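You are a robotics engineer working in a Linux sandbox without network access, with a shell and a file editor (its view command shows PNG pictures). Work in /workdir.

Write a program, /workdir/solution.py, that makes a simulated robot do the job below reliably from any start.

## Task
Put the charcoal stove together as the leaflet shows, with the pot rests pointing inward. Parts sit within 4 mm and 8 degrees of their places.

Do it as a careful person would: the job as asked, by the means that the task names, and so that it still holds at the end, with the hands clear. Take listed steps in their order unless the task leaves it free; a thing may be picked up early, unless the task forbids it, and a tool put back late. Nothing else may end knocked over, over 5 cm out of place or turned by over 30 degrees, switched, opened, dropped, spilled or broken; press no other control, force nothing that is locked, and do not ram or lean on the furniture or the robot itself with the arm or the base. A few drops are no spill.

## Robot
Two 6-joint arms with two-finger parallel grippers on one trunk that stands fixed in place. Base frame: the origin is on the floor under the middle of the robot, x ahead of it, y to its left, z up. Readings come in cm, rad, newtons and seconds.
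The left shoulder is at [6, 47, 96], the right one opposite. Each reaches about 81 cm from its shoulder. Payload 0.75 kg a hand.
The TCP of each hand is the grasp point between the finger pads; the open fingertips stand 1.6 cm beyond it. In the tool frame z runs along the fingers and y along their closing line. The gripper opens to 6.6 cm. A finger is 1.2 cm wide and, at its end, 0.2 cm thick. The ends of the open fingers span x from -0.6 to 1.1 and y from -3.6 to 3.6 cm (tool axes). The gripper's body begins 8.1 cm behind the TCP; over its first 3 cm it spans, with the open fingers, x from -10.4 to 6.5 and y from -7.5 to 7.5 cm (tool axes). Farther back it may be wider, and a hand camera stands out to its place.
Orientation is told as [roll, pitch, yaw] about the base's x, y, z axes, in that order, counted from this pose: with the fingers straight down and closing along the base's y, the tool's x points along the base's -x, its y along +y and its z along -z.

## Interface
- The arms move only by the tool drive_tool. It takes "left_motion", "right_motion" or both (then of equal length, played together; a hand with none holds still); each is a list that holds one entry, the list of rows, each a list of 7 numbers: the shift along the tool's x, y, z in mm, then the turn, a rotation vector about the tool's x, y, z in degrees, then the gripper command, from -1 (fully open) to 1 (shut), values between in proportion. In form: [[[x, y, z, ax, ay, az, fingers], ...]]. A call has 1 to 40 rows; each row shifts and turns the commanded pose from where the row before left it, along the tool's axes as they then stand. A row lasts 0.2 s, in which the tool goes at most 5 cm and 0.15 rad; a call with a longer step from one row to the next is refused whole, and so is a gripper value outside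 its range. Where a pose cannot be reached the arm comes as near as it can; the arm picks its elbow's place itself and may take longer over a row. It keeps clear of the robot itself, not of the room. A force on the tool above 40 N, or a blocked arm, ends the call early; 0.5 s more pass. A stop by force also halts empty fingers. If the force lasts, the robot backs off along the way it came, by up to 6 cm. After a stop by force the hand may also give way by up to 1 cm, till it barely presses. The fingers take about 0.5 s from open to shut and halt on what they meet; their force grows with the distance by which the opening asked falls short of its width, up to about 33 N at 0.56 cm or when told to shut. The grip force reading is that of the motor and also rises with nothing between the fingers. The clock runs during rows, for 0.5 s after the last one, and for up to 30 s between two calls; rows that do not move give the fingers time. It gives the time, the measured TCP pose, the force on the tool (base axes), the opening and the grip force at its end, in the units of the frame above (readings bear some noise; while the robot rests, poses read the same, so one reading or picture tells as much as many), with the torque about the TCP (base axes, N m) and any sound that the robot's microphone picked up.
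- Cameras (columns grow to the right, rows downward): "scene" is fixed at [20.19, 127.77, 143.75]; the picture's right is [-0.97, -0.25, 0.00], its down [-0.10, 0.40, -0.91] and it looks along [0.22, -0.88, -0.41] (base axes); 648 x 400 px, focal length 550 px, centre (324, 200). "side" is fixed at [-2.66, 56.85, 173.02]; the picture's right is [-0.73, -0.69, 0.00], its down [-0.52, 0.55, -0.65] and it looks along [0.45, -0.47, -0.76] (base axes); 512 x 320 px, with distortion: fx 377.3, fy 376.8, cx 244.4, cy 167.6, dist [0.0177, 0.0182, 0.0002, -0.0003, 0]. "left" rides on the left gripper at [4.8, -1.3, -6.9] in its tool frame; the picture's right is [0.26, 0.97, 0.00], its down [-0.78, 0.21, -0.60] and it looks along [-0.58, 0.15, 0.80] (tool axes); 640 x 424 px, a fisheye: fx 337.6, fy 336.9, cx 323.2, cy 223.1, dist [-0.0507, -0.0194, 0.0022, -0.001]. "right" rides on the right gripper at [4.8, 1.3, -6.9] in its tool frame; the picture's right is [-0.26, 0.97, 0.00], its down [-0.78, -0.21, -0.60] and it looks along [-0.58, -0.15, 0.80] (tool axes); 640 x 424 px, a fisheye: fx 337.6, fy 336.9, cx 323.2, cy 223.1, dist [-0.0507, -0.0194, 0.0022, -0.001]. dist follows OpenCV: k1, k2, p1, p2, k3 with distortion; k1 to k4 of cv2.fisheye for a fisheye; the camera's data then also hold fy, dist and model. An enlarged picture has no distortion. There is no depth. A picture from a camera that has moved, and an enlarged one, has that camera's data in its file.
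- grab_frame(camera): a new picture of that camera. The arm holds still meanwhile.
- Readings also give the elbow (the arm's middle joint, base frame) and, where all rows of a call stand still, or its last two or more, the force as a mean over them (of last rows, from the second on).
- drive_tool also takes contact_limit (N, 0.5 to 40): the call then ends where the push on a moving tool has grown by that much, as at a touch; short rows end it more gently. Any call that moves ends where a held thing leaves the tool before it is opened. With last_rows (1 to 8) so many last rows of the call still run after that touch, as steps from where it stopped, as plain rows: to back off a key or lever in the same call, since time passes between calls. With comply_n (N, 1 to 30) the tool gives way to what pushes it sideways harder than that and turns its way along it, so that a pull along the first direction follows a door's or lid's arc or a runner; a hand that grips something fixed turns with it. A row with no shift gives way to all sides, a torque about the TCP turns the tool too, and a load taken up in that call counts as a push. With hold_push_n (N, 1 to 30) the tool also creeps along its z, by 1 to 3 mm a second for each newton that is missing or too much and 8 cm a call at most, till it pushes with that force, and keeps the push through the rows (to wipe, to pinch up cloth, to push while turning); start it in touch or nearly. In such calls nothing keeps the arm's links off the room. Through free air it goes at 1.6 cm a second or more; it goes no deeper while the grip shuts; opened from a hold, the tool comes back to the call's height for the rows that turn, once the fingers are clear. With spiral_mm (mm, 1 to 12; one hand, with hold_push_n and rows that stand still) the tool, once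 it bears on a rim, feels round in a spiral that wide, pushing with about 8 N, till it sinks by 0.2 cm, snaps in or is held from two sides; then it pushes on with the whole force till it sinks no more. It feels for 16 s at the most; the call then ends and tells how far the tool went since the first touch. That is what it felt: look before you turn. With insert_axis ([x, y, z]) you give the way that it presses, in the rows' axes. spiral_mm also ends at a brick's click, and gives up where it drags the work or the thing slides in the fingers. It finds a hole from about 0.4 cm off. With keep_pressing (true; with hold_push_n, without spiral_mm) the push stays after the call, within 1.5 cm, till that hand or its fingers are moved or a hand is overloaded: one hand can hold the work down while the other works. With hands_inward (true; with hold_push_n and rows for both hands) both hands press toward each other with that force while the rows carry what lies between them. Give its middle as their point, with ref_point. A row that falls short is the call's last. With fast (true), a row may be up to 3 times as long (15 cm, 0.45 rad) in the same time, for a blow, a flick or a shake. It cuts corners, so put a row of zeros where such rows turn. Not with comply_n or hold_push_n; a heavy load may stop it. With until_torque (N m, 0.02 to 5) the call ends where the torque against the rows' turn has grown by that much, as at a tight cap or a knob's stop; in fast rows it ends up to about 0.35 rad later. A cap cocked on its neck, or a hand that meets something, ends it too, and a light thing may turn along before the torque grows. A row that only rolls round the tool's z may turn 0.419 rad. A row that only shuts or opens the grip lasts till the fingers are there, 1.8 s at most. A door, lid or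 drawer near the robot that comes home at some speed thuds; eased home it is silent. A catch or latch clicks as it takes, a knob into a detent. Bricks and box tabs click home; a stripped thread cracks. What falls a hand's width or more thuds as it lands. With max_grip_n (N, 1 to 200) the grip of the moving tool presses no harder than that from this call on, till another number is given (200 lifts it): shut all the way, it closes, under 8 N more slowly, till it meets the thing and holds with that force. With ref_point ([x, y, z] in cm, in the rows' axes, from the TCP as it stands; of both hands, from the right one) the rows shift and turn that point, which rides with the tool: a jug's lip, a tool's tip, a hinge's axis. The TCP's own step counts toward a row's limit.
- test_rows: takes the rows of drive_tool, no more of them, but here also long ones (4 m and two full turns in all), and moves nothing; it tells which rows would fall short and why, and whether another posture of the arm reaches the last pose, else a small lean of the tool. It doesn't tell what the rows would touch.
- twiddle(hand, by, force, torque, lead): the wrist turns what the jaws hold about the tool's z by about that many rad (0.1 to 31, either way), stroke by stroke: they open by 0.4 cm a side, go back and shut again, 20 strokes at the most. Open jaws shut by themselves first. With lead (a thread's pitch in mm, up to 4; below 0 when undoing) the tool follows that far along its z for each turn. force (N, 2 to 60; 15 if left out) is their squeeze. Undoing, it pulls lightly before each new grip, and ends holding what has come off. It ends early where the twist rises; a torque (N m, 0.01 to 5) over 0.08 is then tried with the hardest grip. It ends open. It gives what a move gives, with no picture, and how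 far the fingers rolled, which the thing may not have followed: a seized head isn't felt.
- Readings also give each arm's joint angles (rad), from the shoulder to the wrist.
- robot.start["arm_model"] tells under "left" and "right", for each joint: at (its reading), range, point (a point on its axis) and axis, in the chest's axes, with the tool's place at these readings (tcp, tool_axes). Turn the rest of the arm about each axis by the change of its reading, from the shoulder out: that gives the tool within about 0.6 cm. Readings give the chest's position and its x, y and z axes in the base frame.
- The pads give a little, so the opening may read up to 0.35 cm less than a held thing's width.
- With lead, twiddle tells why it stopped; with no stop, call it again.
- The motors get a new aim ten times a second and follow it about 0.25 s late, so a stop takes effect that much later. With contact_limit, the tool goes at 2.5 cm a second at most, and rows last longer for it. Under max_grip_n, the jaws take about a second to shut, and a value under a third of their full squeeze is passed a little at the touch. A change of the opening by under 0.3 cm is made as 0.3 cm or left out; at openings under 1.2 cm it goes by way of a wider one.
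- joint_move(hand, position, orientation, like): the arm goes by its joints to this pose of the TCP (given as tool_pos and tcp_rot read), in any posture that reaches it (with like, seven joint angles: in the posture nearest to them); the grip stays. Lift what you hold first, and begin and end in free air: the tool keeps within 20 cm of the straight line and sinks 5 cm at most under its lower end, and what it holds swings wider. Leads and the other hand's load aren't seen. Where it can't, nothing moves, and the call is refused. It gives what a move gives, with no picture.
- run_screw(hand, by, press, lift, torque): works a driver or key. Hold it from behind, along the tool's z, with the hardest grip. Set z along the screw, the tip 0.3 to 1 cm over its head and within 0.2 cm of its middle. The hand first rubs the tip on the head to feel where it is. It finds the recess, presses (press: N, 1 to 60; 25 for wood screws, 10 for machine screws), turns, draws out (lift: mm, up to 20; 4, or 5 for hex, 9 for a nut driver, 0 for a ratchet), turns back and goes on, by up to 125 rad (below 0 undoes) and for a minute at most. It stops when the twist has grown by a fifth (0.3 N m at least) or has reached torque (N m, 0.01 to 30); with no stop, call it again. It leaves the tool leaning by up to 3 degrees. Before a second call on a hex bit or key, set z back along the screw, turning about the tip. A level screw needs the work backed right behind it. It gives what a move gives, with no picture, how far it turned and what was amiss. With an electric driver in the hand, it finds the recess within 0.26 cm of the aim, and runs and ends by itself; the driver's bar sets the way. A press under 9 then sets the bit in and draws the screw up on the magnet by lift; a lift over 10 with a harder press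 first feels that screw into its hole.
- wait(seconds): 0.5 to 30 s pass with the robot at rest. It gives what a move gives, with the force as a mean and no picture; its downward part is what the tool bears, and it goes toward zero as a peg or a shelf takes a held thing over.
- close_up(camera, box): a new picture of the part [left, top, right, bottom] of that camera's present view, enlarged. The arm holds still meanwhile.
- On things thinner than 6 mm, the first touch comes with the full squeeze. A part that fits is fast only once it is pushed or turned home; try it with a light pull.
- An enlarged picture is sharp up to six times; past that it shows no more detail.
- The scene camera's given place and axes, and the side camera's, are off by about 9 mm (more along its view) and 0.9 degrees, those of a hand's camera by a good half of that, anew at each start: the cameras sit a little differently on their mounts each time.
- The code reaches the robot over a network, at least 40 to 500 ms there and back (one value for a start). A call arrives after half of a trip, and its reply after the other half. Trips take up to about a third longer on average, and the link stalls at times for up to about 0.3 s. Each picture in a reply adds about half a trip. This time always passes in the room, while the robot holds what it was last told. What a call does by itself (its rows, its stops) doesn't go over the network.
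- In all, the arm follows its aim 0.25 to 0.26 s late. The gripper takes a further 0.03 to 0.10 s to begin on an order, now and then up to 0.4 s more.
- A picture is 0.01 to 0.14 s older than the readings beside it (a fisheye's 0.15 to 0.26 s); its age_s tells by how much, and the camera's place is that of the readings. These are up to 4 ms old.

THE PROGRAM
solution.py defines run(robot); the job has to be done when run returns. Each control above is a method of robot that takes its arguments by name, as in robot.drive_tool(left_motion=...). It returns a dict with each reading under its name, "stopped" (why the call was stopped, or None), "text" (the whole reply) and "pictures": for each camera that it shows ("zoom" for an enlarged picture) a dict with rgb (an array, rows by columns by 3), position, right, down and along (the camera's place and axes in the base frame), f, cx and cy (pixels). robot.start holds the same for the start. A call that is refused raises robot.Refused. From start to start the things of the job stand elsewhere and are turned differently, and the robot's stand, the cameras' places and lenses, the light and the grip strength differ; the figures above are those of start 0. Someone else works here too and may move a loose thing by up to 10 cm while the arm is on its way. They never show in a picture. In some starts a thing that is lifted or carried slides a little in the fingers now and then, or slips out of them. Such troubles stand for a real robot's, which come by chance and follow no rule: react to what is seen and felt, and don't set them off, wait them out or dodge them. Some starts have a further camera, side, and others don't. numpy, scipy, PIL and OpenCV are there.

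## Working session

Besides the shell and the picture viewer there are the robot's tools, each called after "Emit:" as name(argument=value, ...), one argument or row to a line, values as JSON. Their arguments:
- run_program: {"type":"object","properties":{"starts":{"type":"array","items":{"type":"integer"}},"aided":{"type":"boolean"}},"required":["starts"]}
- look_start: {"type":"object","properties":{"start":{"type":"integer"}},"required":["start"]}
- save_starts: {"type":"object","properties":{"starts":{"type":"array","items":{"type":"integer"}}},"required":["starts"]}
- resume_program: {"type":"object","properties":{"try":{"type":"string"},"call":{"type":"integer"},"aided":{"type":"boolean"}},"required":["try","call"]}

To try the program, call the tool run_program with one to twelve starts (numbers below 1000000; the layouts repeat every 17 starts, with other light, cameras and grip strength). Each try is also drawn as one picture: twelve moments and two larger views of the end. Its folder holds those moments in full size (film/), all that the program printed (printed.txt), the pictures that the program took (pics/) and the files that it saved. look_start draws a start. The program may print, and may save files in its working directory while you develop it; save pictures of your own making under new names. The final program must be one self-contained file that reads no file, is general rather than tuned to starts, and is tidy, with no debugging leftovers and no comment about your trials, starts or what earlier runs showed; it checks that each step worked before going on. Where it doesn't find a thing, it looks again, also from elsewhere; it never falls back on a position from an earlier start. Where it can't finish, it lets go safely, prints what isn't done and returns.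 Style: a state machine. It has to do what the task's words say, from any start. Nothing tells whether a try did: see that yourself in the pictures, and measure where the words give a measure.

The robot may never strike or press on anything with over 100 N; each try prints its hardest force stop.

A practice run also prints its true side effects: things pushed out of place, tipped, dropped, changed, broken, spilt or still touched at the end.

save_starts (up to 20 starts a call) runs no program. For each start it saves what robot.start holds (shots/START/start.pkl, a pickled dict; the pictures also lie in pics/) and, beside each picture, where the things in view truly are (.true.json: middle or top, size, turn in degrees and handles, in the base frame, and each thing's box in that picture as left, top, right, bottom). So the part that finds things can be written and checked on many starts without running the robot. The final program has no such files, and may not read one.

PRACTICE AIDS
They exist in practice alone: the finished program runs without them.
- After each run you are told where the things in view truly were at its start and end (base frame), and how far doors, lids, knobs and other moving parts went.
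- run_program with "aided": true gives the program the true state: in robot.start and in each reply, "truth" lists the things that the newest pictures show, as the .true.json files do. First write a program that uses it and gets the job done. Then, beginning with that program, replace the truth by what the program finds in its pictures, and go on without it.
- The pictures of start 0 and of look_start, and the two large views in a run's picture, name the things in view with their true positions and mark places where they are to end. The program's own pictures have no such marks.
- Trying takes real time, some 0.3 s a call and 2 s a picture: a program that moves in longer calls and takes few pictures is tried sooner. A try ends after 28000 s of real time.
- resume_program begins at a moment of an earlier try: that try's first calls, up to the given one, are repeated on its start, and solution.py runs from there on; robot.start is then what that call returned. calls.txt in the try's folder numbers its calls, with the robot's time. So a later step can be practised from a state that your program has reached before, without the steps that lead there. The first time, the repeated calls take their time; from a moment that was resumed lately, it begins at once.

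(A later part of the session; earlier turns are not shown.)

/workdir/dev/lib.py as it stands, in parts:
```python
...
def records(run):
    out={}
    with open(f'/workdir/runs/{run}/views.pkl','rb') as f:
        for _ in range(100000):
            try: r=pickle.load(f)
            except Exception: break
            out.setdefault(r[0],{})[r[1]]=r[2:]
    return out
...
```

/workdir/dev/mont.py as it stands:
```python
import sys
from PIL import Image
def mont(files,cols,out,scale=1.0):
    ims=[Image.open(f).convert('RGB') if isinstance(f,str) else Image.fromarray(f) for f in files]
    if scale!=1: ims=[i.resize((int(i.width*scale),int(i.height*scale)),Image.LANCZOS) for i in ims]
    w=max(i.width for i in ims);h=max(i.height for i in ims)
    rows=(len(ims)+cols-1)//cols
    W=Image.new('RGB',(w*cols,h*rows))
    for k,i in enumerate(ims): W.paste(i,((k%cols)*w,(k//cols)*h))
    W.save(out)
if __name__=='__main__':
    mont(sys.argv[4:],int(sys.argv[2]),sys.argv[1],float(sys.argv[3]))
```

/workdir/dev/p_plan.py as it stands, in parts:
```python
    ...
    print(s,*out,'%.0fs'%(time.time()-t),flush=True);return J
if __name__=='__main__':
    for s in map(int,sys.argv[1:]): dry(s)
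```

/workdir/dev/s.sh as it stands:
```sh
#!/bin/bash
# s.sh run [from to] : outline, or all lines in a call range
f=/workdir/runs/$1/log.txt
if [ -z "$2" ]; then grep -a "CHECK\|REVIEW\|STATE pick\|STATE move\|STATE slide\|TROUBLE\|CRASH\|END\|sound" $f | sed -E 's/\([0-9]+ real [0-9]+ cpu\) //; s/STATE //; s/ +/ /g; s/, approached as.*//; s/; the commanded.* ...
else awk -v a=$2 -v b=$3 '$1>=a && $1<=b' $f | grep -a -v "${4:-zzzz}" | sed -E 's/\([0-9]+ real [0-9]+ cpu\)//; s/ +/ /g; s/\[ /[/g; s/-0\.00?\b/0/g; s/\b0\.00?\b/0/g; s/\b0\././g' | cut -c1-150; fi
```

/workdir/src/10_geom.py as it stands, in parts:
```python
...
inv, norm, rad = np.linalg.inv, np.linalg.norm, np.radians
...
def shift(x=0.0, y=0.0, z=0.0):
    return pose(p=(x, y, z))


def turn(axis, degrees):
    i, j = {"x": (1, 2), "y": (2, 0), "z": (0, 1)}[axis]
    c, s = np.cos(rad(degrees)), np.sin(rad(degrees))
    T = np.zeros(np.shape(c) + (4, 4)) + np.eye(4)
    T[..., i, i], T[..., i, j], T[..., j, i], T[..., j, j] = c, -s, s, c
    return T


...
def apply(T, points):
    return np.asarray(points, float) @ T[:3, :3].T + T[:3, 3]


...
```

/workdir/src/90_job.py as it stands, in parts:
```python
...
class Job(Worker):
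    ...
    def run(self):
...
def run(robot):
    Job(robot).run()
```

Emit:
run_program(
  starts=[3,8,11,15,17,18],
  aided=true,
)

```text
start 3: the program ran to its end; ended at 835 s after 492 calls; force stops 0; side effects: none; picture: runs/022_start3/film.png
truly, at the start (base frame, cm): ash pan middle [38.6, -24.8, 75.2], turned -88.0 degrees; air shutter middle [37.0, -40.0, 78.9], turned -90.0 degrees; cast grate middle [31.4, 0.7, 75.2], turned -154.0 degrees; clay lining middle [61.6, 21.3, 77.8], turned -65.0 degrees; clay lining middle [46.4, 32.2, 77.8], turned -176.0 degrees; clay lining middle [32.3, 27.2, 77.8], turned -33.0 degrees; pot rest middle [53.4, -29.0, 78.5], turned 0.0 degrees; pot rest middle [53.4, -35.0, 78.5], turned 0.0 degrees; pot rest middle [53.4, -41.0, 78.5], turned 0.0 degrees; stove body middle [53.5, -5.0, 81.3], turned -90.0 degrees
truly, at the end (base frame, cm): ash pan middle [29.0, -0.8, 77.4], turned -125.0 degrees; air shutter middle [25.0, 2.0, 79.9], turned -126.0 degrees; cast grate middle [35.0, -5.2, 83.2], turned -126.0 degrees; clay lining middle [34.5, -11.8, 86.4], turned -95.0 degrees; clay lining middle [29.9, -1.4, 86.4], turned 144.0 degrees; clay lining middle [40.9, -2.7, 86.4], turned 24.0 degrees; pot rest middle [35.9, 3.3, 88.7], turned 84.0 degrees; pot rest middle [27.2, -8.8, 88.7], turned -156.0 degrees; pot rest middle [42.0, -10.2, 88.7], turned -36.0 degrees
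The stove is put together.

start 8: the program ran to its end; ended at 1028 s after 699 calls; force stops 0; side effects: none; picture: runs/022_start8/film.png
truly, at the start (base frame, cm): ash pan middle [63.6, -27.6, 75.2], turned -4.0 degrees; air shutter middle [37.0, -35.0, 78.9], turned -90.0 degrees; cast grate middle [30.2, 4.9, 75.2], turned 84.0 degrees; clay lining middle [67.1, 21.6, 77.8], turned -110.0 degrees; clay lining middle [62.9, 38.2, 77.8], turned -65.0 degrees; clay lining middle [35.6, 30.6, 77.8], turned 90.0 degrees; pot rest middle [53.4, -24.0, 78.5], turned 0.0 degrees; pot rest middle [53.4, -30.0, 78.5], turned 0.0 degrees; pot rest middle [53.4, -36.0, 78.5], turned 0.0 degrees; stove body middle [53.5, 0.0, 81.3], turned -90.0 degrees
truly, at the end (base frame, cm): ash pan middle [30.1, -10.2, 77.4], turned -54.0 degrees; air shutter middle [25.8, -13.0, 79.9], turned 126.0 degrees; cast grate middle [36.0, -5.6, 83.2], turned 126.0 degrees; clay lining middle [30.8, -9.6, 86.4], turned -145.0 degrees; clay lining middle [41.9, -8.6, 86.4], turned -26.0 degrees; clay lining middle [35.3, 0.7, 86.4], turned 97.0 degrees; pot rest middle [28.1, -2.2, 88.7], turned 156.0 degrees; pot rest middle [43.0, -0.7, 88.7], turned 36.0 degrees; pot rest middle [36.8, -14.3, 88.7], turned -84.0 degrees
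Trouble: the grate isn't where it was
Trouble: the body isn't where it was
Trouble: the body isn't where it was
Trouble: the pot rest doesn't go in
Trouble: the body isn't where it was
The stove is put together.

start 11: the program ran to its end; ended at 1319 s after 1152 calls; force stops 0; side effects: none; picture: runs/022_start11/film.png
truly, at the start (base frame, cm): ash pan middle [39.6, -6.5, 75.2], turned -2.0 degrees; air shutter middle [42.0, -30.0, 78.9], turned -90.0 degrees; cast grate middle [35.9, 24.9, 75.2], turned -76.0 degrees; clay lining middle [63.1, 27.7, 77.8], turned 94.0 degrees; clay lining middle [53.3, 49.2, 77.8], turned -8.0 degrees; clay lining middle [34.8, 47.3, 77.8], turned 160.0 degrees; pot rest middle [58.4, -19.0, 78.5], turned 0.0 degrees; pot rest middle [58.4, -25.0, 78.5], turned 0.0 degrees; pot rest middle [58.4, -31.0, 78.5], turned 0.0 degrees; stove body middle [58.5, 5.0, 81.3], turned -90.0 degrees
truly, at the end (base frame, cm): ash pan middle [28.5, -0.8, 77.4], turned -114.0 degrees; air shutter middle [24.0, 1.1, 79.9], turned -114.0 degrees; cast grate middle [35.3, -3.8, 83.2], turned 66.0 degrees; clay lining middle [41.0, -0.1, 86.4], turned 33.0 degrees; clay lining middle [53.3, 49.2, 77.8], turned -9.0 degrees; clay lining middle [29.9, -1.5, 86.4], turned 161.0 degrees; pot rest middle [58.4, -19.0, 78.5], turned 0.0 degrees; pot rest middle [58.4, -25.0, 78.5], turned 0.0 degrees; pot rest middle [58.4, -31.0, 78.5], turned 0.0 degrees
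Trouble: the lining doesn't go in
Trouble: the lining doesn't go in
Trouble: the lining doesn't go in
Trouble: the lining doesn't go in
Trouble: the lining doesn't go in
Trouble: the lining doesn't go in
Trouble: the lining doesn't go in
Trouble: the lining doesn't go in
Not fitted: lining, lining, pot rest, pot rest, pot rest

start 15: the program ran to its end; ended at 276 s after 156 calls; force stops 0; side effects: none; picture: runs/022_start15/film.png
truly, at the start (base frame, cm): ash pan middle [40.0, -32.2, 75.2], turned -173.0 degrees; air shutter middle [47.0, -40.0, 78.9], turned -90.0 degrees; cast grate middle [40.7, -8.1, 75.2], turned -69.0 degrees; clay lining middle [63.2, 17.9, 77.8], turned -68.0 degrees; clay lining middle [59.1, 35.7, 77.8], turned -143.0 degrees; clay lining middle [42.6, 20.5, 77.8], turned 19.0 degrees; pot rest middle [63.4, -29.0, 78.5], turned 0.0 degrees; pot rest middle [63.4, -35.0, 78.5], turned 0.0 degrees; pot rest middle [63.4, -41.0, 78.5], turned 0.0 degrees; stove body middle [63.5, -5.0, 81.3], turned -90.0 degrees
truly, at the end (base frame, cm): ash pan middle [56.6, -4.9, 77.4], turned -89.0 degrees; air shutter middle [50.2, -39.2, 76.2], turned -89.0 degrees; cast grate middle [57.5, -53.7, 75.2], turned -70.0 degrees; clay lining middle [63.2, 17.9, 77.8], turned -68.0 degrees; clay lining middle [59.1, 35.7, 77.8], turned -143.0 degrees; clay lining middle [42.6, 20.5, 77.8], turned 19.0 degrees; pot rest middle [63.4, -29.0, 78.5], turned 0.0 degrees; pot rest middle [63.4, -35.0, 78.5], turned 0.0 degrees; pot rest middle [63.4, -41.0, 78.5], turned 0.0 degrees
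Trouble: stopped in row 11 (right hand): the held thing left the tool; the commanded pose is now the measured one
Trouble: stopped in row 1 (right hand): the held thing left the tool; the commanded pose is now the measured one
Not fitted: shutter, grate, lining, lining, lining, pot rest, pot rest, pot rest

start 17: the program ran to its end; ended at 1024 s after 543 calls; force stops 0; side effects: none; picture: runs/022_start17/film.png
truly, at the start (base frame, cm): ash pan middle [33.1, -22.0, 75.2], turned -1.0 degrees; air shutter middle [42.0, -35.0, 78.9], turned -90.0 degrees; cast grate middle [37.4, 14.5, 75.2], turned 84.0 degrees; clay lining middle [54.5, 24.5, 77.8], turned 79.0 degrees; clay lining middle [69.0, 43.4, 77.8], turned -84.0 degrees; clay lining middle [42.0, 40.3, 77.8], turned 31.0 degrees; pot rest middle [58.4, -24.0, 78.5], turned 0.0 degrees; pot rest middle [58.4, -30.0, 78.5], turned 0.0 degrees; pot rest middle [58.4, -36.0, 78.5], turned 0.0 degrees; stove body middle [58.5, 0.0, 81.3], turned -90.0 degrees
truly, at the end (base frame, cm): ash pan middle [30.4, -12.4, 77.4], turned -55.0 degrees; air shutter middle [26.2, -15.2, 79.9], turned 125.0 degrees; cast grate middle [36.5, -8.3, 83.2], turned 125.0 degrees; clay lining middle [42.2, -11.0, 86.4], turned -26.0 degrees; clay lining middle [31.1, -11.9, 86.4], turned -146.0 degrees; clay lining middle [35.8, -1.8, 86.4], turned 95.0 degrees; pot rest middle [28.7, -4.6, 88.7], turned 155.0 degrees; pot rest middle [37.2, -16.8, 88.7], turned -85.0 degrees; pot rest middle [43.5, -3.3, 88.7], turned 35.0 degrees
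Trouble: the grate isn't where it was
Trouble: stopped in row 5 (left hand): the held thing left the tool; the commanded pose is now the measured one
The stove is put together.

start 18: the program ran to its end; ended at 593 s after 430 calls; force stops 0; side effects: none; picture: runs/022_start18/film.png
truly, at the start (base frame, cm): ash pan middle [34.6, -10.7, 75.2], turned 177.0 degrees; air shutter middle [37.0, -35.0, 78.9], turned -90.0 degrees; cast grate middle [32.5, 16.6, 75.2], turned -100.0 degrees; clay lining middle [51.5, 22.4, 77.8], turned -96.0 degrees; clay lining middle [55.3, 42.3, 77.8], turned -18.0 degrees; clay lining middle [36.7, 50.2, 77.8], turned -50.0 degrees; pot rest middle [53.4, -24.0, 78.5], turned 0.0 degrees; pot rest middle [53.4, -30.0, 78.5], turned 0.0 degrees; pot rest middle [53.4, -36.0, 78.5], turned 0.0 degrees; stove body middle [53.5, 0.0, 81.3], turned -90.0 degrees
truly, at the end (base frame, cm): ash pan middle [29.7, -10.7, 77.4], turned -56.0 degrees; air shutter middle [25.5, -13.5, 79.9], turned 125.0 degrees; cast grate middle [35.6, -6.3, 83.2], turned -55.0 degrees; clay lining middle [35.1, 0.0, 86.4], turned 95.0 degrees; clay lining middle [30.3, -10.0, 86.4], turned -146.0 degrees; clay lining middle [41.5, -9.3, 86.4], turned -25.0 degrees; pot rest middle [36.5, -14.9, 88.7], turned -85.0 degrees; pot rest middle [28.0, -2.8, 88.7], turned 155.0 degrees; pot rest middle [42.8, -1.5, 88.7], turned 35.0 degrees
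Not fitted: ash pan, lining
```

```bash
cd /workdir; ls runs/022_start18 | grep -v state_; ls runs/022_start18/film | head -30 | tr '\n' ' '; ls runs/022_start18/pics | tail -4; cd dev; python3 -c "
from lib import *
R=records('022_start18');ks=sorted(k for k in R if 'pic' in R[k])
print(R[ks[-1]]['pic'][2][:1]);print([t['name'] for t in R[ks[-1]]['pic'][2]])
print([k for k in ks if any(t['name']=='stove body' for t in R[k]['pic'][2])][-3:])
"; cd ..; dev/s.sh 022_start18 | tail -16; du -sh runs; df -h . | tail -1
```

```text
calls.txt
film
film.png
log.txt
moves.pkl
pics
printed.txt
solution.py
views.pkl
00_0s.png 01_26s.png 02_52s.png 03_86s.png 04_109s.png 05_136s.png 06_185s.png 07_231s.png 08_295s.png 09_390s.png 10_490s.png 11_593s.png 471_right.json
471_right.png
473_right.json
473_right.png
[{'name': 'ash pan', 'centre': [29.7, -10.7, 77.4], 'size': [7.7, 17.2, 2.4], 'yaw': -56.0, 'tilt': 0, 'foot_top_z': [76.2, 78.6]}]
['ash pan', 'air shutter', 'cast grate', 'clay lining', 'clay lining', 'clay lining', 'pot rest', 'pot rest', 'pot rest', 'stove body']
[424, 426, 428]
366 507s CHECK pot rest 1 [-0.09 -0.01 -0.05|0.6 -2.6 -0.1]
366 507s pick pot rest right to body [ 9. 0. 15.] cost 1.6 at [ 54.2 -35.2 78.2] tilt 23 [-3.1 0. 6.8]
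418 564s CHECK pot rest 0 [-0.08 -0.04 -0.18|-0.7 -0.7 -0.1]
424 575s REVIEW lining 1 [-0.05 -0.21 0.15|-0.0 -0.0 -0.6]
424 575s REVIEW lining 2 [-0.21 -0.22 0.14|0.1 -0.2 0.3]
424 575s REVIEW lining 0 [-0.12 0.09 0.09|0.0 -0.2 -0.4]
424 575s REVIEW grate 0 [0.02 -0.15 -0.20|-0.2 -0.7 -0.1]
424 575s REVIEW ash pan 0 [-0.04 -0.22 0.25|-0.5 -0.9 0.3]
424 575s REVIEW shutter 0 [-0.00 -0.01 0.16|0.6 0.0 0.0]
424 575s REVIEW pot rest 0 [-0.08 -0.06 0.00|-0.4 -2.0 0.0]
424 575s REVIEW pot rest 1 [-0.04 -0.02 -0.02|0.0 -1.7 0.7]
424 575s REVIEW pot rest 2 [-0.12 -0.02 0.09|0.8 -1.0 0.2]
428 583s CHECK lining None [-0.21 -0.22 0.14|0.2 -0.3 0.3]
428 583s CHECK ash pan None [-0.02 -0.27 0.30|-0.4 -1.8 0.2]
428 583s slide_pan (667 real 46 cpu)
430 593s END (672 real 46 cpu)
2.9G	runs
/dev/vda        252G  4.5G   77G   6% /
```

```bash
cd /workdir/dev; cat > judge.py <<'EOF'
"""judge.py run... : true seat errors (aided runs), with my last estimate beside them (body frame)"""
from lib import *
SE={'ash pan':[(-7.4,0,3.4,-90)],'air shutter':[(-12.5,0,5.9,-90)],'cast grate':[(0,0,9.25,-90)],
 'clay lining':[(6.6*np.cos(rad(a)),6.6*np.sin(rad(a)),12.4,a) for a in (60,180,300)],'pot rest':[(8.65*np.cos(rad(a)),8.65*np.sin(rad(a)),14.7,a) for a in (0,120,240)]}
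def last_truth(R,upto=1e9):
    for k in sorted(R,reverse=True):
        if k<=upto and 'pic' in R[k] and any(t['name']=='stove body' for t in R[k]['pic'][2]): return k,R[k]['pic'][2]
def report(tr):
    b=[t for t in tr if t['name']=='stove body'][0];B=shift(*b['centre'][:2],74)@turn('z',b['yaw']+90)@shift(.5);out=[]
    for t in tr:
        p=apply(inv(B),t['centre'])
        if t['name'] in SE and norm(p[:2])<16:
            s=min(SE[t['name']],key=lambda s:norm(p-s[:3]));m=180 if t['name'] in('air shutter','cast grate') else 360
            out.append('%s%d(%.0f %.0f %.0f|%.0f %s)'%(t['name'].split()[1][0],SE[t['name']].index(s),*10*(p-s[:3])+0.01,(t['yaw']-b['yaw']-90-s[3]+m/2)%m-m/2,t['tilt']))
    return ' '.join(out).replace('-0','0')+' body tilt %s'%b['tilt']
if __name__=='__main__':
  for a in sys.argv[1:]:
    run,*n=a.split(':');R=records(run)
    for u in n or [1e9]: k,tr=last_truth(R,int(u));print(run,k,report(tr))
EOF
python3 judge.py 019_start9 022_start3 022_start8 022_start17 022_start18 022_start11; cd ..; dev/s.sh 022_start11 | head -14; dev/s.sh 022_start15 | tail -6;  dev/s.sh 022_start17 | grep -B1 -A2 "left the"; dev/s.sh 022_start8 | grep -B1 -A1 "TROUBLE"
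```

```text
019_start9 577 p0(0 1 0|1 0) s0(1 -2 0|0 0) g0(0 0 0|0 0) l0(0 0 0|0 0) l1(0 0 0|-1 0) l2(-1 2 0|1 0) r0(-1 1 0|0 2) r2(1 0 0|0 2) r1(0 0 0|0 2) body tilt 0
022_start3 491 p0(0 0 0|1 0) s0(2 -1 0|0 0) g0(0 0 0|0 0) l2(2 1 0|1 0) l1(2 1 0|0 0) l0(0 -2 0|0 0) r1(1 -1 0|0 2) r2(1 0 0|0 2) r0(0 1 0|0 2) body tilt 0
022_start8 697 p0(0 -2 0|0 0) s0(0 1 0|0 0) g0(1 1 0|0 0) l1(1 -1 0|-1 0) l2(-2 -1 0|-2 0) l0(-1 -1 0|1 0) r1(0 0 0|0 2) r0(0 -1 0|0 2) r2(-1 1 0|0 2) body tilt 0
022_start17 541 p0(1 0 0|0 0) s0(1 1 0|0 0) g0(0 -1 0|0 0) l2(-2 1 0|-1 0) l1(1 0 0|-1 0) l0(-1 -1 0|0 0) r1(1 -1 0|0 2) r2(0 0 0|0 3) r0(0 0 0|0 2) body tilt 0
022_start18 428 p0(0 -1 0|-1 0) s0(1 1 0|0 0) g0(0 2 0|0 0) l0(-1 -1 0|0 0) l1(1 2 0|-1 0) l2(-2 0 0|0 0) r2(1 1 0|0 2) r1(1 -1 0|0 2) r0(0 0 0|0 2) body tilt 0
022_start11 1138 p0(-1 0 0|0 0) s0(1 -1 0|0 0) g0(-1 0 0|0 0) l0(4 0 0|-3 0) l1(12 4 39|2 2) l1(6 0 0|5 1) body tilt 0
32 67s pick ash pan right to body [-12. 0. 4.] cost 0.6 at [40.1 -6.8 75.2] tilt 30 [-4.6 -3.7 2.7]
83 130s CHECK ash pan None [-4.88 0.12 -0.10|0.2 -0.7 -0.2]
83 130s slide_pan (160 real 21 cpu)
109 168s CHECK ash pan None [-0.13 -0.27 0.38|-0.7 -0.2 -0.6]
109 168s slide_pan (197 real 22 cpu)
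128 190s CHECK ash pan 0 [-0.07 0.02 -0.12|-1.3 1.2 -0.1]
128 190s pick shutter right to body [-13. 0. 6.] cost 2.7 at [ 42.4 -30.3 79.1] tilt 50 [-0.6 0. 7.6]
192 265s CHECK shutter 0 [0.02 0.12 0.08|0.1 -0.6 -0.2]
192 265s move_body (320 real 27 cpu)
230 331s pick grate left to body [0. 0. 9.] cost 1.2 at [36.5 24.7 75.4] tilt 20 [0.7 0. 2.6]
270 383s CHECK grate 0 [0.15 0.09 -0.23|-1.4 0.8 -0.3]
270 383s pick lining left to body [-7. 0. 13.] cost 3.2 at [35.3 47.2 77.9] tilt 21 [ 9.2 -2.3 7.7]
314 455s CHECK lining None [-0.65 0.12 0.16|-0.3 0.3 5.5]
314 455s pick lining left to body [ 3. 6. 13.] cost 4.4 at [63.8 27.8 77.9] tilt 25 [9.3 1.9 7.7]
113 208s CHECK ash pan None [-4.80 0.08 -0.08|0.0 0.1 -0.2]
113 208s slide_pan (213 real 26 cpu)
132 234s CHECK ash pan 0 [-0.08 0.16 -0.03|1.2 0.5 1.0]
132 234s pick shutter right to body [-13. 0. 6.] cost 1.4 at [ 46.3 -40.2 78.9] tilt 20 [-0. 0. 7.8]
148 256s TROUBLE stopped in row 1 (right hand): the held thing left the tool
156 276s END (289 real 31 cpu)
273 520s pick lining left to body [ 3. 6. 13.] cost 2.6 at [53.8 25. 77.9] tilt 21 [ 9.5 -0.4 7.7]
291 553s TROUBLE stopped in row 5 (left hand): the held thing left the tool
296 564s pick lining left to body [ 3. 6. 13.] cost 2.6 at [41.1 40.7 77.9] tilt 21 [9.5 0.4 7.7]
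326 628s CHECK lining 0 [-0.04 0.11 0.12|0.0 0.3 0.3]
33 75s pick grate right to BENCH [ 46. -52. 1.] cost 7.1 at [30.2 4.9 75.2] tilt 10 [ 0. -0.2 2.8]
38 86s TROUBLE the grate isn't where it was
51 110s pick grate left to BENCH [55. 58. 1.] cost 7.4 at [37.9 10.6 75.3] tilt 0 [ 0. -0.4 2.8]
--
467 716s pick pot rest right to body [ 9. 0. 15.] cost 1.7 at [ 53.1 -30.4 78.2] tilt 23 [-3.1 0. 6.8]
501 755s TROUBLE the body isn't where it was
563 838s TROUBLE the body isn't where it was
648 938s TROUBLE the pot rest doesn't go in
667 956s TROUBLE the body isn't where it was
691 1007s CHECK pot rest 0 [0.03 -0.04 -0.19|-1.0 -0.4 0.1]
```

```bash
cd /workdir; ls; wc -l src/*; cat dev/build.sh; cat src/10_geom.py src/20_shapes.py
```

```text
__pycache__
bak
dev
pics
runs
shots
solution.py
src
start0
  212 src/10_geom.py
   95 src/20_shapes.py
  220 src/30_vision.py
  192 src/40_arm.py
  144 src/50_kinds.py
  379 src/60_world.py
  218 src/70_plan.py
   70 src/75_station.py
  203 src/80_moves.py
  233 src/90_job.py
 1966 total
#!/bin/bash
# usage: [LIMIT=s] [STOP=expr] [RESUME="('011_start0',55)"] dev/build.sh [final]
cd /workdir; tar czf bak/src_$(date +%d%H%M%S).tgz src; cat src/*.py > solution.py
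if [ "$1" != final ]; then cat dev/wrap.py $EXTRA >> solution.py; echo "LIMIT=${LIMIT:-2400}; STOP=\"${STOP}\"; RESUME=${RESUME:-None}" >> solution.py; fi
python3 -m py_compile solution.py && wc -l solution.py
import contextlib
import dataclasses
import functools
import itertools
import operator

import cv2
import numpy as np
from scipy import ndimage
from scipy.spatial import ConvexHull, KDTree
from scipy.spatial.transform import Rotation

inv, norm, rad = np.linalg.inv, np.linalg.norm, np.radians
first = operator.itemgetter(0)
X, Y, Z = np.eye(3)


# ---------------------------------------------------------------- poses

def pose(R=None, p=None):
    T = np.eye(4)
    if R is not None:
        T[:3, :3] = R
    if p is not None:
        T[:3, 3] = p
    return T


def shift(x=0.0, y=0.0, z=0.0):
    return pose(p=(x, y, z))


def turn(axis, degrees):
    i, j = {"x": (1, 2), "y": (2, 0), "z": (0, 1)}[axis]
    c, s = np.cos(rad(degrees)), np.sin(rad(degrees))
    T = np.zeros(np.shape(c) + (4, 4)) + np.eye(4)
    T[..., i, i], T[..., i, j], T[..., j, i], T[..., j, j] = c, -s, s, c
    return T


def to_pose(step):
    """The pose of a step: a shift and a rotation vector."""
    return pose(Rotation.from_rotvec(step[3:]).as_matrix(), step[:3])


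def to_step(T):
    return np.r_[T[:3, 3], Rotation.from_matrix(T[:3, :3]).as_rotvec()]


def adjoint(T):
    """Carries a small step in the frame T over to the frame that T is given in."""
    A = np.zeros((6, 6))
    A[:3, :3] = A[3:, 3:] = T[:3, :3]
    A[:3, 3:] = np.cross(T[:3, 3], T[:3, :3].T).T
    return A


def apply(T, points):
    return np.asarray(points, float) @ T[:3, :3].T + T[:3, 3]


def unit(v):
    return v / np.maximum(norm(v, axis=-1, keepdims=True), 1e-12)


def dot(a, b):
    return np.einsum("...i,...i->...", a, b)


def angle_between(A, B):
    return np.degrees(np.arccos(np.clip((np.sum(A[:3, :3] * B[:3, :3]) - 1) / 2, -1, 1)))


def yaw_of(T):
    return np.degrees(np.arctan2(T[1, 0] - T[0, 1], T[0, 0] + T[1, 1]))


def tilt_of(T):
    return np.degrees(np.arccos(np.clip(T[2, 2], -1, 1)))


def blend(A, B, t):
    R = A[:3, :3] @ Rotation.from_rotvec(t * to_step(inv(A) @ B)[3:]).as_matrix()
    return pose(R, (1 - t) * A[:3, 3] + t * B[:3, 3])


# ---------------------------------------------------------------- shapes

class Shape:
    """A rigid body: triangles that hide things, and edges to look for in pictures.

    An edge holds its two ends and the normals of its two faces. A sharp edge
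    shows from all sides, a smooth one only as an outline.
    """

    def __init__(self, triangles, edges, sharp, rounding):
        self.triangles, self.edges, self.sharp, self.rounding = triangles, edges, sharp, rounding

    def at(self, T):
        edges = self.edges @ T[:3, :3].T
        edges[:, :2] += T[:3, 3]
        return Shape(apply(T, self.triangles), edges, self.sharp, self.rounding)

    def mirrored(self):
        image = self.at(np.diag([1.0, -1, 1, 1]))
        return Shape(image.triangles[:, ::-1], image.edges, self.sharp, self.rounding)

    def without_edges(self, where=lambda x, y, z: np.ones(len(x), bool)):
        keep = ~where(*self.edges[:, :2].mean(1).T)
        return Shape(self.triangles, self.edges[keep], self.sharp[keep], self.rounding[keep])

    def smoothed(self, where=lambda x, y, z: True):
        blunt = np.asarray(where(*self.edges[:, :2].mean(1).T))
        return Shape(self.triangles, self.edges, self.sharp & ~blunt, self.rounding)

    def on_edges(self, which, share, outline, eye):
        """Points along some edges, where they show to the eye once the edges are rounded off."""
        a, b, n1, n2 = self.edges[which].transpose(1, 0, 2)
        points, out = b + (a - b) * share[:, None], n1 + n2
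        grazing = unit(np.cross(b - a, eye - points))
        bulge = np.where(outline[:, None], grazing * np.sign(dot(grazing, out))[:, None], unit(out))
        return points + self.rounding[which, None] * (bulge - out / np.maximum(1 + dot(n1, n2), 0.3)[:, None])

    def surface(self, count):
        """Points spread over the surface, and the normals there."""
        a, b, c = self.triangles.transpose(1, 0, 2)
        normals = np.cross(b - a, c - a)
        area = np.cumsum(norm(normals, axis=1))
        i = np.searchsorted(area, (np.arange(count) + 0.5) * area[-1] / count)
        u, v = (np.arange(count)[:, None] * step % 1 for step in (0.754878, 0.569840))
        u, v = np.where(u + v > 1, (1 - u, 1 - v), (u, v))
        return a[i] + u * (b - a)[i] + v * (c - a)[i], unit(normals[i])


def union(*shapes):
    return Shape(*(np.concatenate([getattr(s, field) for s in shapes])
                   for field in ("triangles", "edges", "sharp", "rounding")))


def loft(rings, closed=False, rounding=0.0):
    """The solid whose cross-sections are these polygons."""
    rings = np.asarray(rings, float)
    n, m = rings.shape[:2]
    corners = rings.reshape(-1, 3)
    faces = [[i * m + j, i * m + (j + 1) % m, (i + 1) % n * m + (j + 1) % m, (i + 1) % n * m + j]
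             for i in range(n if closed else n - 1) for j in range(m)]
    if not closed:
        faces += [list(range(m))[::-1], list(range((n - 1) * m, n * m))]
    triangles = corners[[(f[0], f[k], f[k + 1]) for f in faces for k in range(1, len(f) - 1)]]
    outward = int(np.sign(np.linalg.det(triangles).sum()))
    spots = corners[[[f[k * len(f) // 4] for k in range(4)] for f in faces]]
    normals = outward * unit(np.cross(spots[:, 2] - spots[:, 0], spots[:, 3] - spots[:, 1]))
    sides = {}
    for face, normal in zip(faces, normals):
        for ends in zip(face, face[1:] + face[:1]):
            sides.setdefault(tuple(sorted(ends)), []).append(normal)
    edges = np.array([[corners[a], corners[b], *pair] for (a, b), pair in sides.items()])
    sharp = dot(edges[:, 2], edges[:, 3]) < 0.85
    return Shape(triangles[:, ::outward], edges, sharp, rounding * sharp)


def prism(outline, z, rounding=0.0):
    return loft([[(x, y, level) for x, y in outline] for level in z], rounding=rounding)


def box(x, y, z, rounding=0.0):
    """Each extent is a pair of limits or one half width."""
    x, y, z = ((-e, e) if np.isscalar(e) else e for e in (x, y, z))
    return prism([(x[0], y[0]), (x[1], y[0]), (x[1], y[1]), (x[0], y[1])], z, rounding)


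def lathe(profile, sweep=360, steps=48):
    """A closed (radius, z) profile swept about z, evenly to both sides of x."""
    whole = sweep == 360
    angles = rad(np.linspace(-sweep / 2, sweep / 2, steps + 1))[:steps + (not whole)]
    return loft([[(r * np.cos(a), r * np.sin(a), z) for r, z in profile] for a in angles], closed=whole)


def spindle(profile, steps=20):
    """A solid turned about z, from its (radius, z) outline."""
    angles = np.arange(steps) * 2 * np.pi / steps
    return loft([[(r * np.cos(a), r * np.sin(a), z) for a in angles] for r, z in profile])


def bent_rod(path, radius):
    """A round rod along a plane path."""
    path = np.asarray(path, float)
    legs = unit(np.diff(path, axis=0))
    along = unit(np.r_[legs[:1], legs] + np.r_[legs, legs[-1:]])
    up = unit(np.cross(legs[0], legs[1]))
    angles = np.arange(12) * np.pi / 6
    return loft([[p + radius * (np.cos(a) * up + np.sin(a) * np.cross(up, d)) for a in angles]
                 for p, d in zip(path, along)]).smoothed()


def hidden(points, triangles, margin=0.12):
    """Which points lie behind any of the triangles, as seen from the origin."""
    if not len(points) or not len(triangles):
        return np.zeros(len(points), bool)
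    slopes, corners = points[:, :2] / points[:, 2:], triangles.transpose(1, 0, 2)
    flat, depth = corners[..., :2], corners[..., 2:]
    corners = corners[:, ~((flat < depth * slopes.min(0)).all(0) | (flat > depth * slopes.max(0)).all(0)).any(1)]
    weights = np.cross(np.roll(corners, -1, 0), np.roll(corners, -2, 0))
    volumes = dot(weights[0], corners[0])
    facing = volumes < -1e-7
    weights = (weights[:, facing].transpose(0, 2, 1) / volumes[facing]).astype(np.float32)
    points = (points - margin * unit(points)).astype(np.float32)
    found = []
    for chunk in np.array_split(points, len(points) // 256 + 1):
        a, b, c = chunk @ weights
        found.append(((np.minimum(np.minimum(a, b), c) >= 0) & (a + b + c > 1)).any(1))
    return np.concatenate(found)


# ---------------------------------------------------------------- the stove's parts (cm)

def body_shape():
    """The origin is on the bench under the axis; the mouth faces -x."""
    shell = lathe([(10.21, 1.8), (10.21, 2.2), (10.17, 2.2), (8.05, 8.69), (10.06, 14.28), (10.32, 14.5), (10.32, 14.61),
                   (10.25, 14.72), (10.1, 14.79), (10.0, 14.45), (7.79, 8.61), (5.97, 8.61), (6.07, 8.05), (5.02, 8.05),
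                   (5.02, 1.8)]).smoothed(lambda x, y, z: z > 14)
    pieces = [shell.without_edges(lambda x, y, z: (z < 7) & ((np.hypot(x, y) < 6) | (x < 0) & (abs(y) < 5))),
              box((-12.27, -8), 4.42, (5.88, 6.17), 0.04), box((-13.1, -8), 5.18, (1.8, 2.2), 0.04)]
    cheek = [box((-12.27, -8), (4.15, 4.42), (2.2, 5.88)).without_edges(),
             box((-13.1, -12.8), (4.2, 5.18), (2.2, 6.17), 0.06),
             box((-12.8, -12.27), (4.92, 5.18), (2.2, 6.17), 0.06),
             box((-12.27, -12.01), (4.2, 5.18), (2.2, 6.17), 0.06)]
    leg = np.array([(2.93, 9.23, 12.35), (2.93, 12.53, 11.48), (2.52, 13.21, 11.35), (1.94, 13.58, 11.28)])
    side = union(*cheek, bent_rod(np.r_[leg, leg[::-1] * (-1, 1, 1)], 0.29))
    socket = loft([[(11.26 + x * half, y * half, z) for x, y in ((-1, -1), (1, -1), (1, 1), (-1, 1))]
                   for half, z in ((0.83, 11.33), (0.83, 14.68), (0.74, 14.68), (0.54, 14.29))])
    rib = loft([[(6.86, y, 8.61), (8.67, y, 13.69), (9.88, y, 14.62), (7.74, y, 8.61)] for y in (-0.19, 0.19)])
    third = union(socket, rib, spindle([(0.7, 0), (0.7, 1.8)], 12).at(shift(8.07)))
    return union(*pieces, side, side.mirrored(), *(third.at(turn("z", a)) for a in (0, 120, 240)))


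def pan_shapes():
    """The tray and its knob, which faces -x."""
    def outline(inset, z):
        half = [(-6.18 + inset, 3.85 - inset), (5.86 - 0.4 * inset, 3.85 - inset), (6.8 - inset, 3.27 - 0.4 * inset)]
        return [(x, -y, z) for x, y in half] + [(x, y, z) for x, y in half[::-1]]
    floor = loft([outline(0, 0), outline(0, 0.25)]).without_edges(lambda x, y, z: z > 0)
    walls = loft([outline(0, 0.25), outline(0, 2.38), outline(0.27, 2.38), outline(0.27, 0.29)])
    knob = spindle([(0.8, -10.4), (1.1, -10.1), (1.1, -8.2), (0.89, -8.0), (0.4, -8.0), (0.4, -6.18)])
    return union(floor, walls), knob.at(shift(z=1.27) @ turn("y", 90))


def shutter_shapes():
    """The plate, across x, and its knob."""
    outline = [(0.6, 2.2), (0.6, 0.3), (0.9, 0), (4.39, 0), (4.7, 0.47), (4.7, 2.2)]
    leg = loft([[(x, y, z) for y, z in outline] for x in (-0.15, 0.15)]).without_edges(lambda x, y, z: z > 2)
    plate = box(0.15, 4.7, (2.2, 5.61), 0.03).without_edges(lambda x, y, z: z < 3)
    notch = box(0.15, 0.6, (2.15, 5), 0.03).without_edges(lambda x, y, z: z > 3)
    return union(plate, notch, leg, leg.mirrored()), box(0.69, 1.08, (5.64, 7.4), 0.17)


def grate_shape():
    """The bars and the lug run along y."""
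    bars = [box((x - 0.37, x + 0.37), np.sqrt(5.3 ** 2 - x * x), (0, 0.65), 0.06)
            .without_edges(lambda x, y, z: abs(y) > 1) for x in 1.72 * np.arange(-2, 3)]
    ring = lathe([(5.0, 0), (5.8, 0), (5.8, 0.65), (5.0, 0.65)], steps=32)
    return union(ring, box(0.49, 1.6, (0.65, 2.46), 0.11), *bars)


def lining_shape():
    """The origin is on the cone's axis; the lining lies about +x."""
    return lathe([(5.68, 0), (7.58, 0), (10.25, 7.39), (10.05, 7.6), (8.63, 7.59)], 113.5, 16)


def rest_shape():
    """The origin is the peg's tip; the arm points along -x."""
    return union(box(0.49, 0.49, (0, 5.04), 0.09), box((-5.6, 0.49), 0.6, (5.04, 6.4), 0.1))


def shutter_stand_shape():
    return union(box(2.2, 6, (0, 1.15), 0.05), box((0.22, 1.19), 4, (1.15, 2.95), 0.05),
                 box((-1.19, -0.22), 4, (1.15, 2.95), 0.05))


def rest_stand_shape():
    return union(box(2.4, 10, (0, 1.15), 0.05), box(1.4, 8, (1.15, 4.05), 0.05))


@functools.cache
def fingers_shape(opening):
    """Both fingers in the tool's frame."""
    blade = loft([[(x0, y0, z), (x1, y0, z), (x1, y1, z), (x0, y1, z)] for x0, x1, y0, y1, z in FINGER_SECTIONS])
    finger = blade.without_edges(lambda x, y, z: z < -3.5).at(shift(y=opening / 2))
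    return union(finger, finger.mirrored())


FINGER_SECTIONS = [(-0.14, 0.85, 0, 0.13, 1.6), (-1.09, 1.38, 0.26, 1.35, -1.1), (-2.04, 1.91, 0.51, 2.52, -3.8),
                   (-2.4, 2.75, 0.5, 2.52, -4.8), (-2.5, 2.88, 0.5, 2.52, -5.3), (-2.5, 2.7, 0.5, 2.52, -5.9),
                   (-2.5, 2.0, 0.5, 2.52, -8.1)]


@functools.cache
def hand_balls(opening):
    """Balls that fill out the hand: the middle of each in the tool's frame, and its radius."""
    sections, balls = np.array(FINGER_SECTIONS[::-1]), []
    for z in (1.5, 0.9, 0.1, -0.9, -2.1, -3.6, -5.2, -7):
        x0, x1, y0, y1 = (np.interp(z, sections[:, 4], sections[:, k]) for k in range(4))
        r = (y1 - y0) / 2
        balls += [(x, side * (opening / 2 + y0 + r), z, 1.2 * r) for x in (x0 + r, x1 - r) for side in (1, -1)]
    rail = [(x, y, -9.7, 2.1) for x in (-1.4, 1.4) for y in (-6, -3, 0, 3, 6)]
    cameras = [(x, y, z, r) for x, z, r in ((4.9, -8.4, 2.0), (-5, -12, 2.6), (-8.2, -12.2, 2.8)) for y in (-1.3, 1.3)]
    return np.array(balls + rail + cameras + [(0, 0, -14, 4), (0, 0, -20, 4.5)])
```

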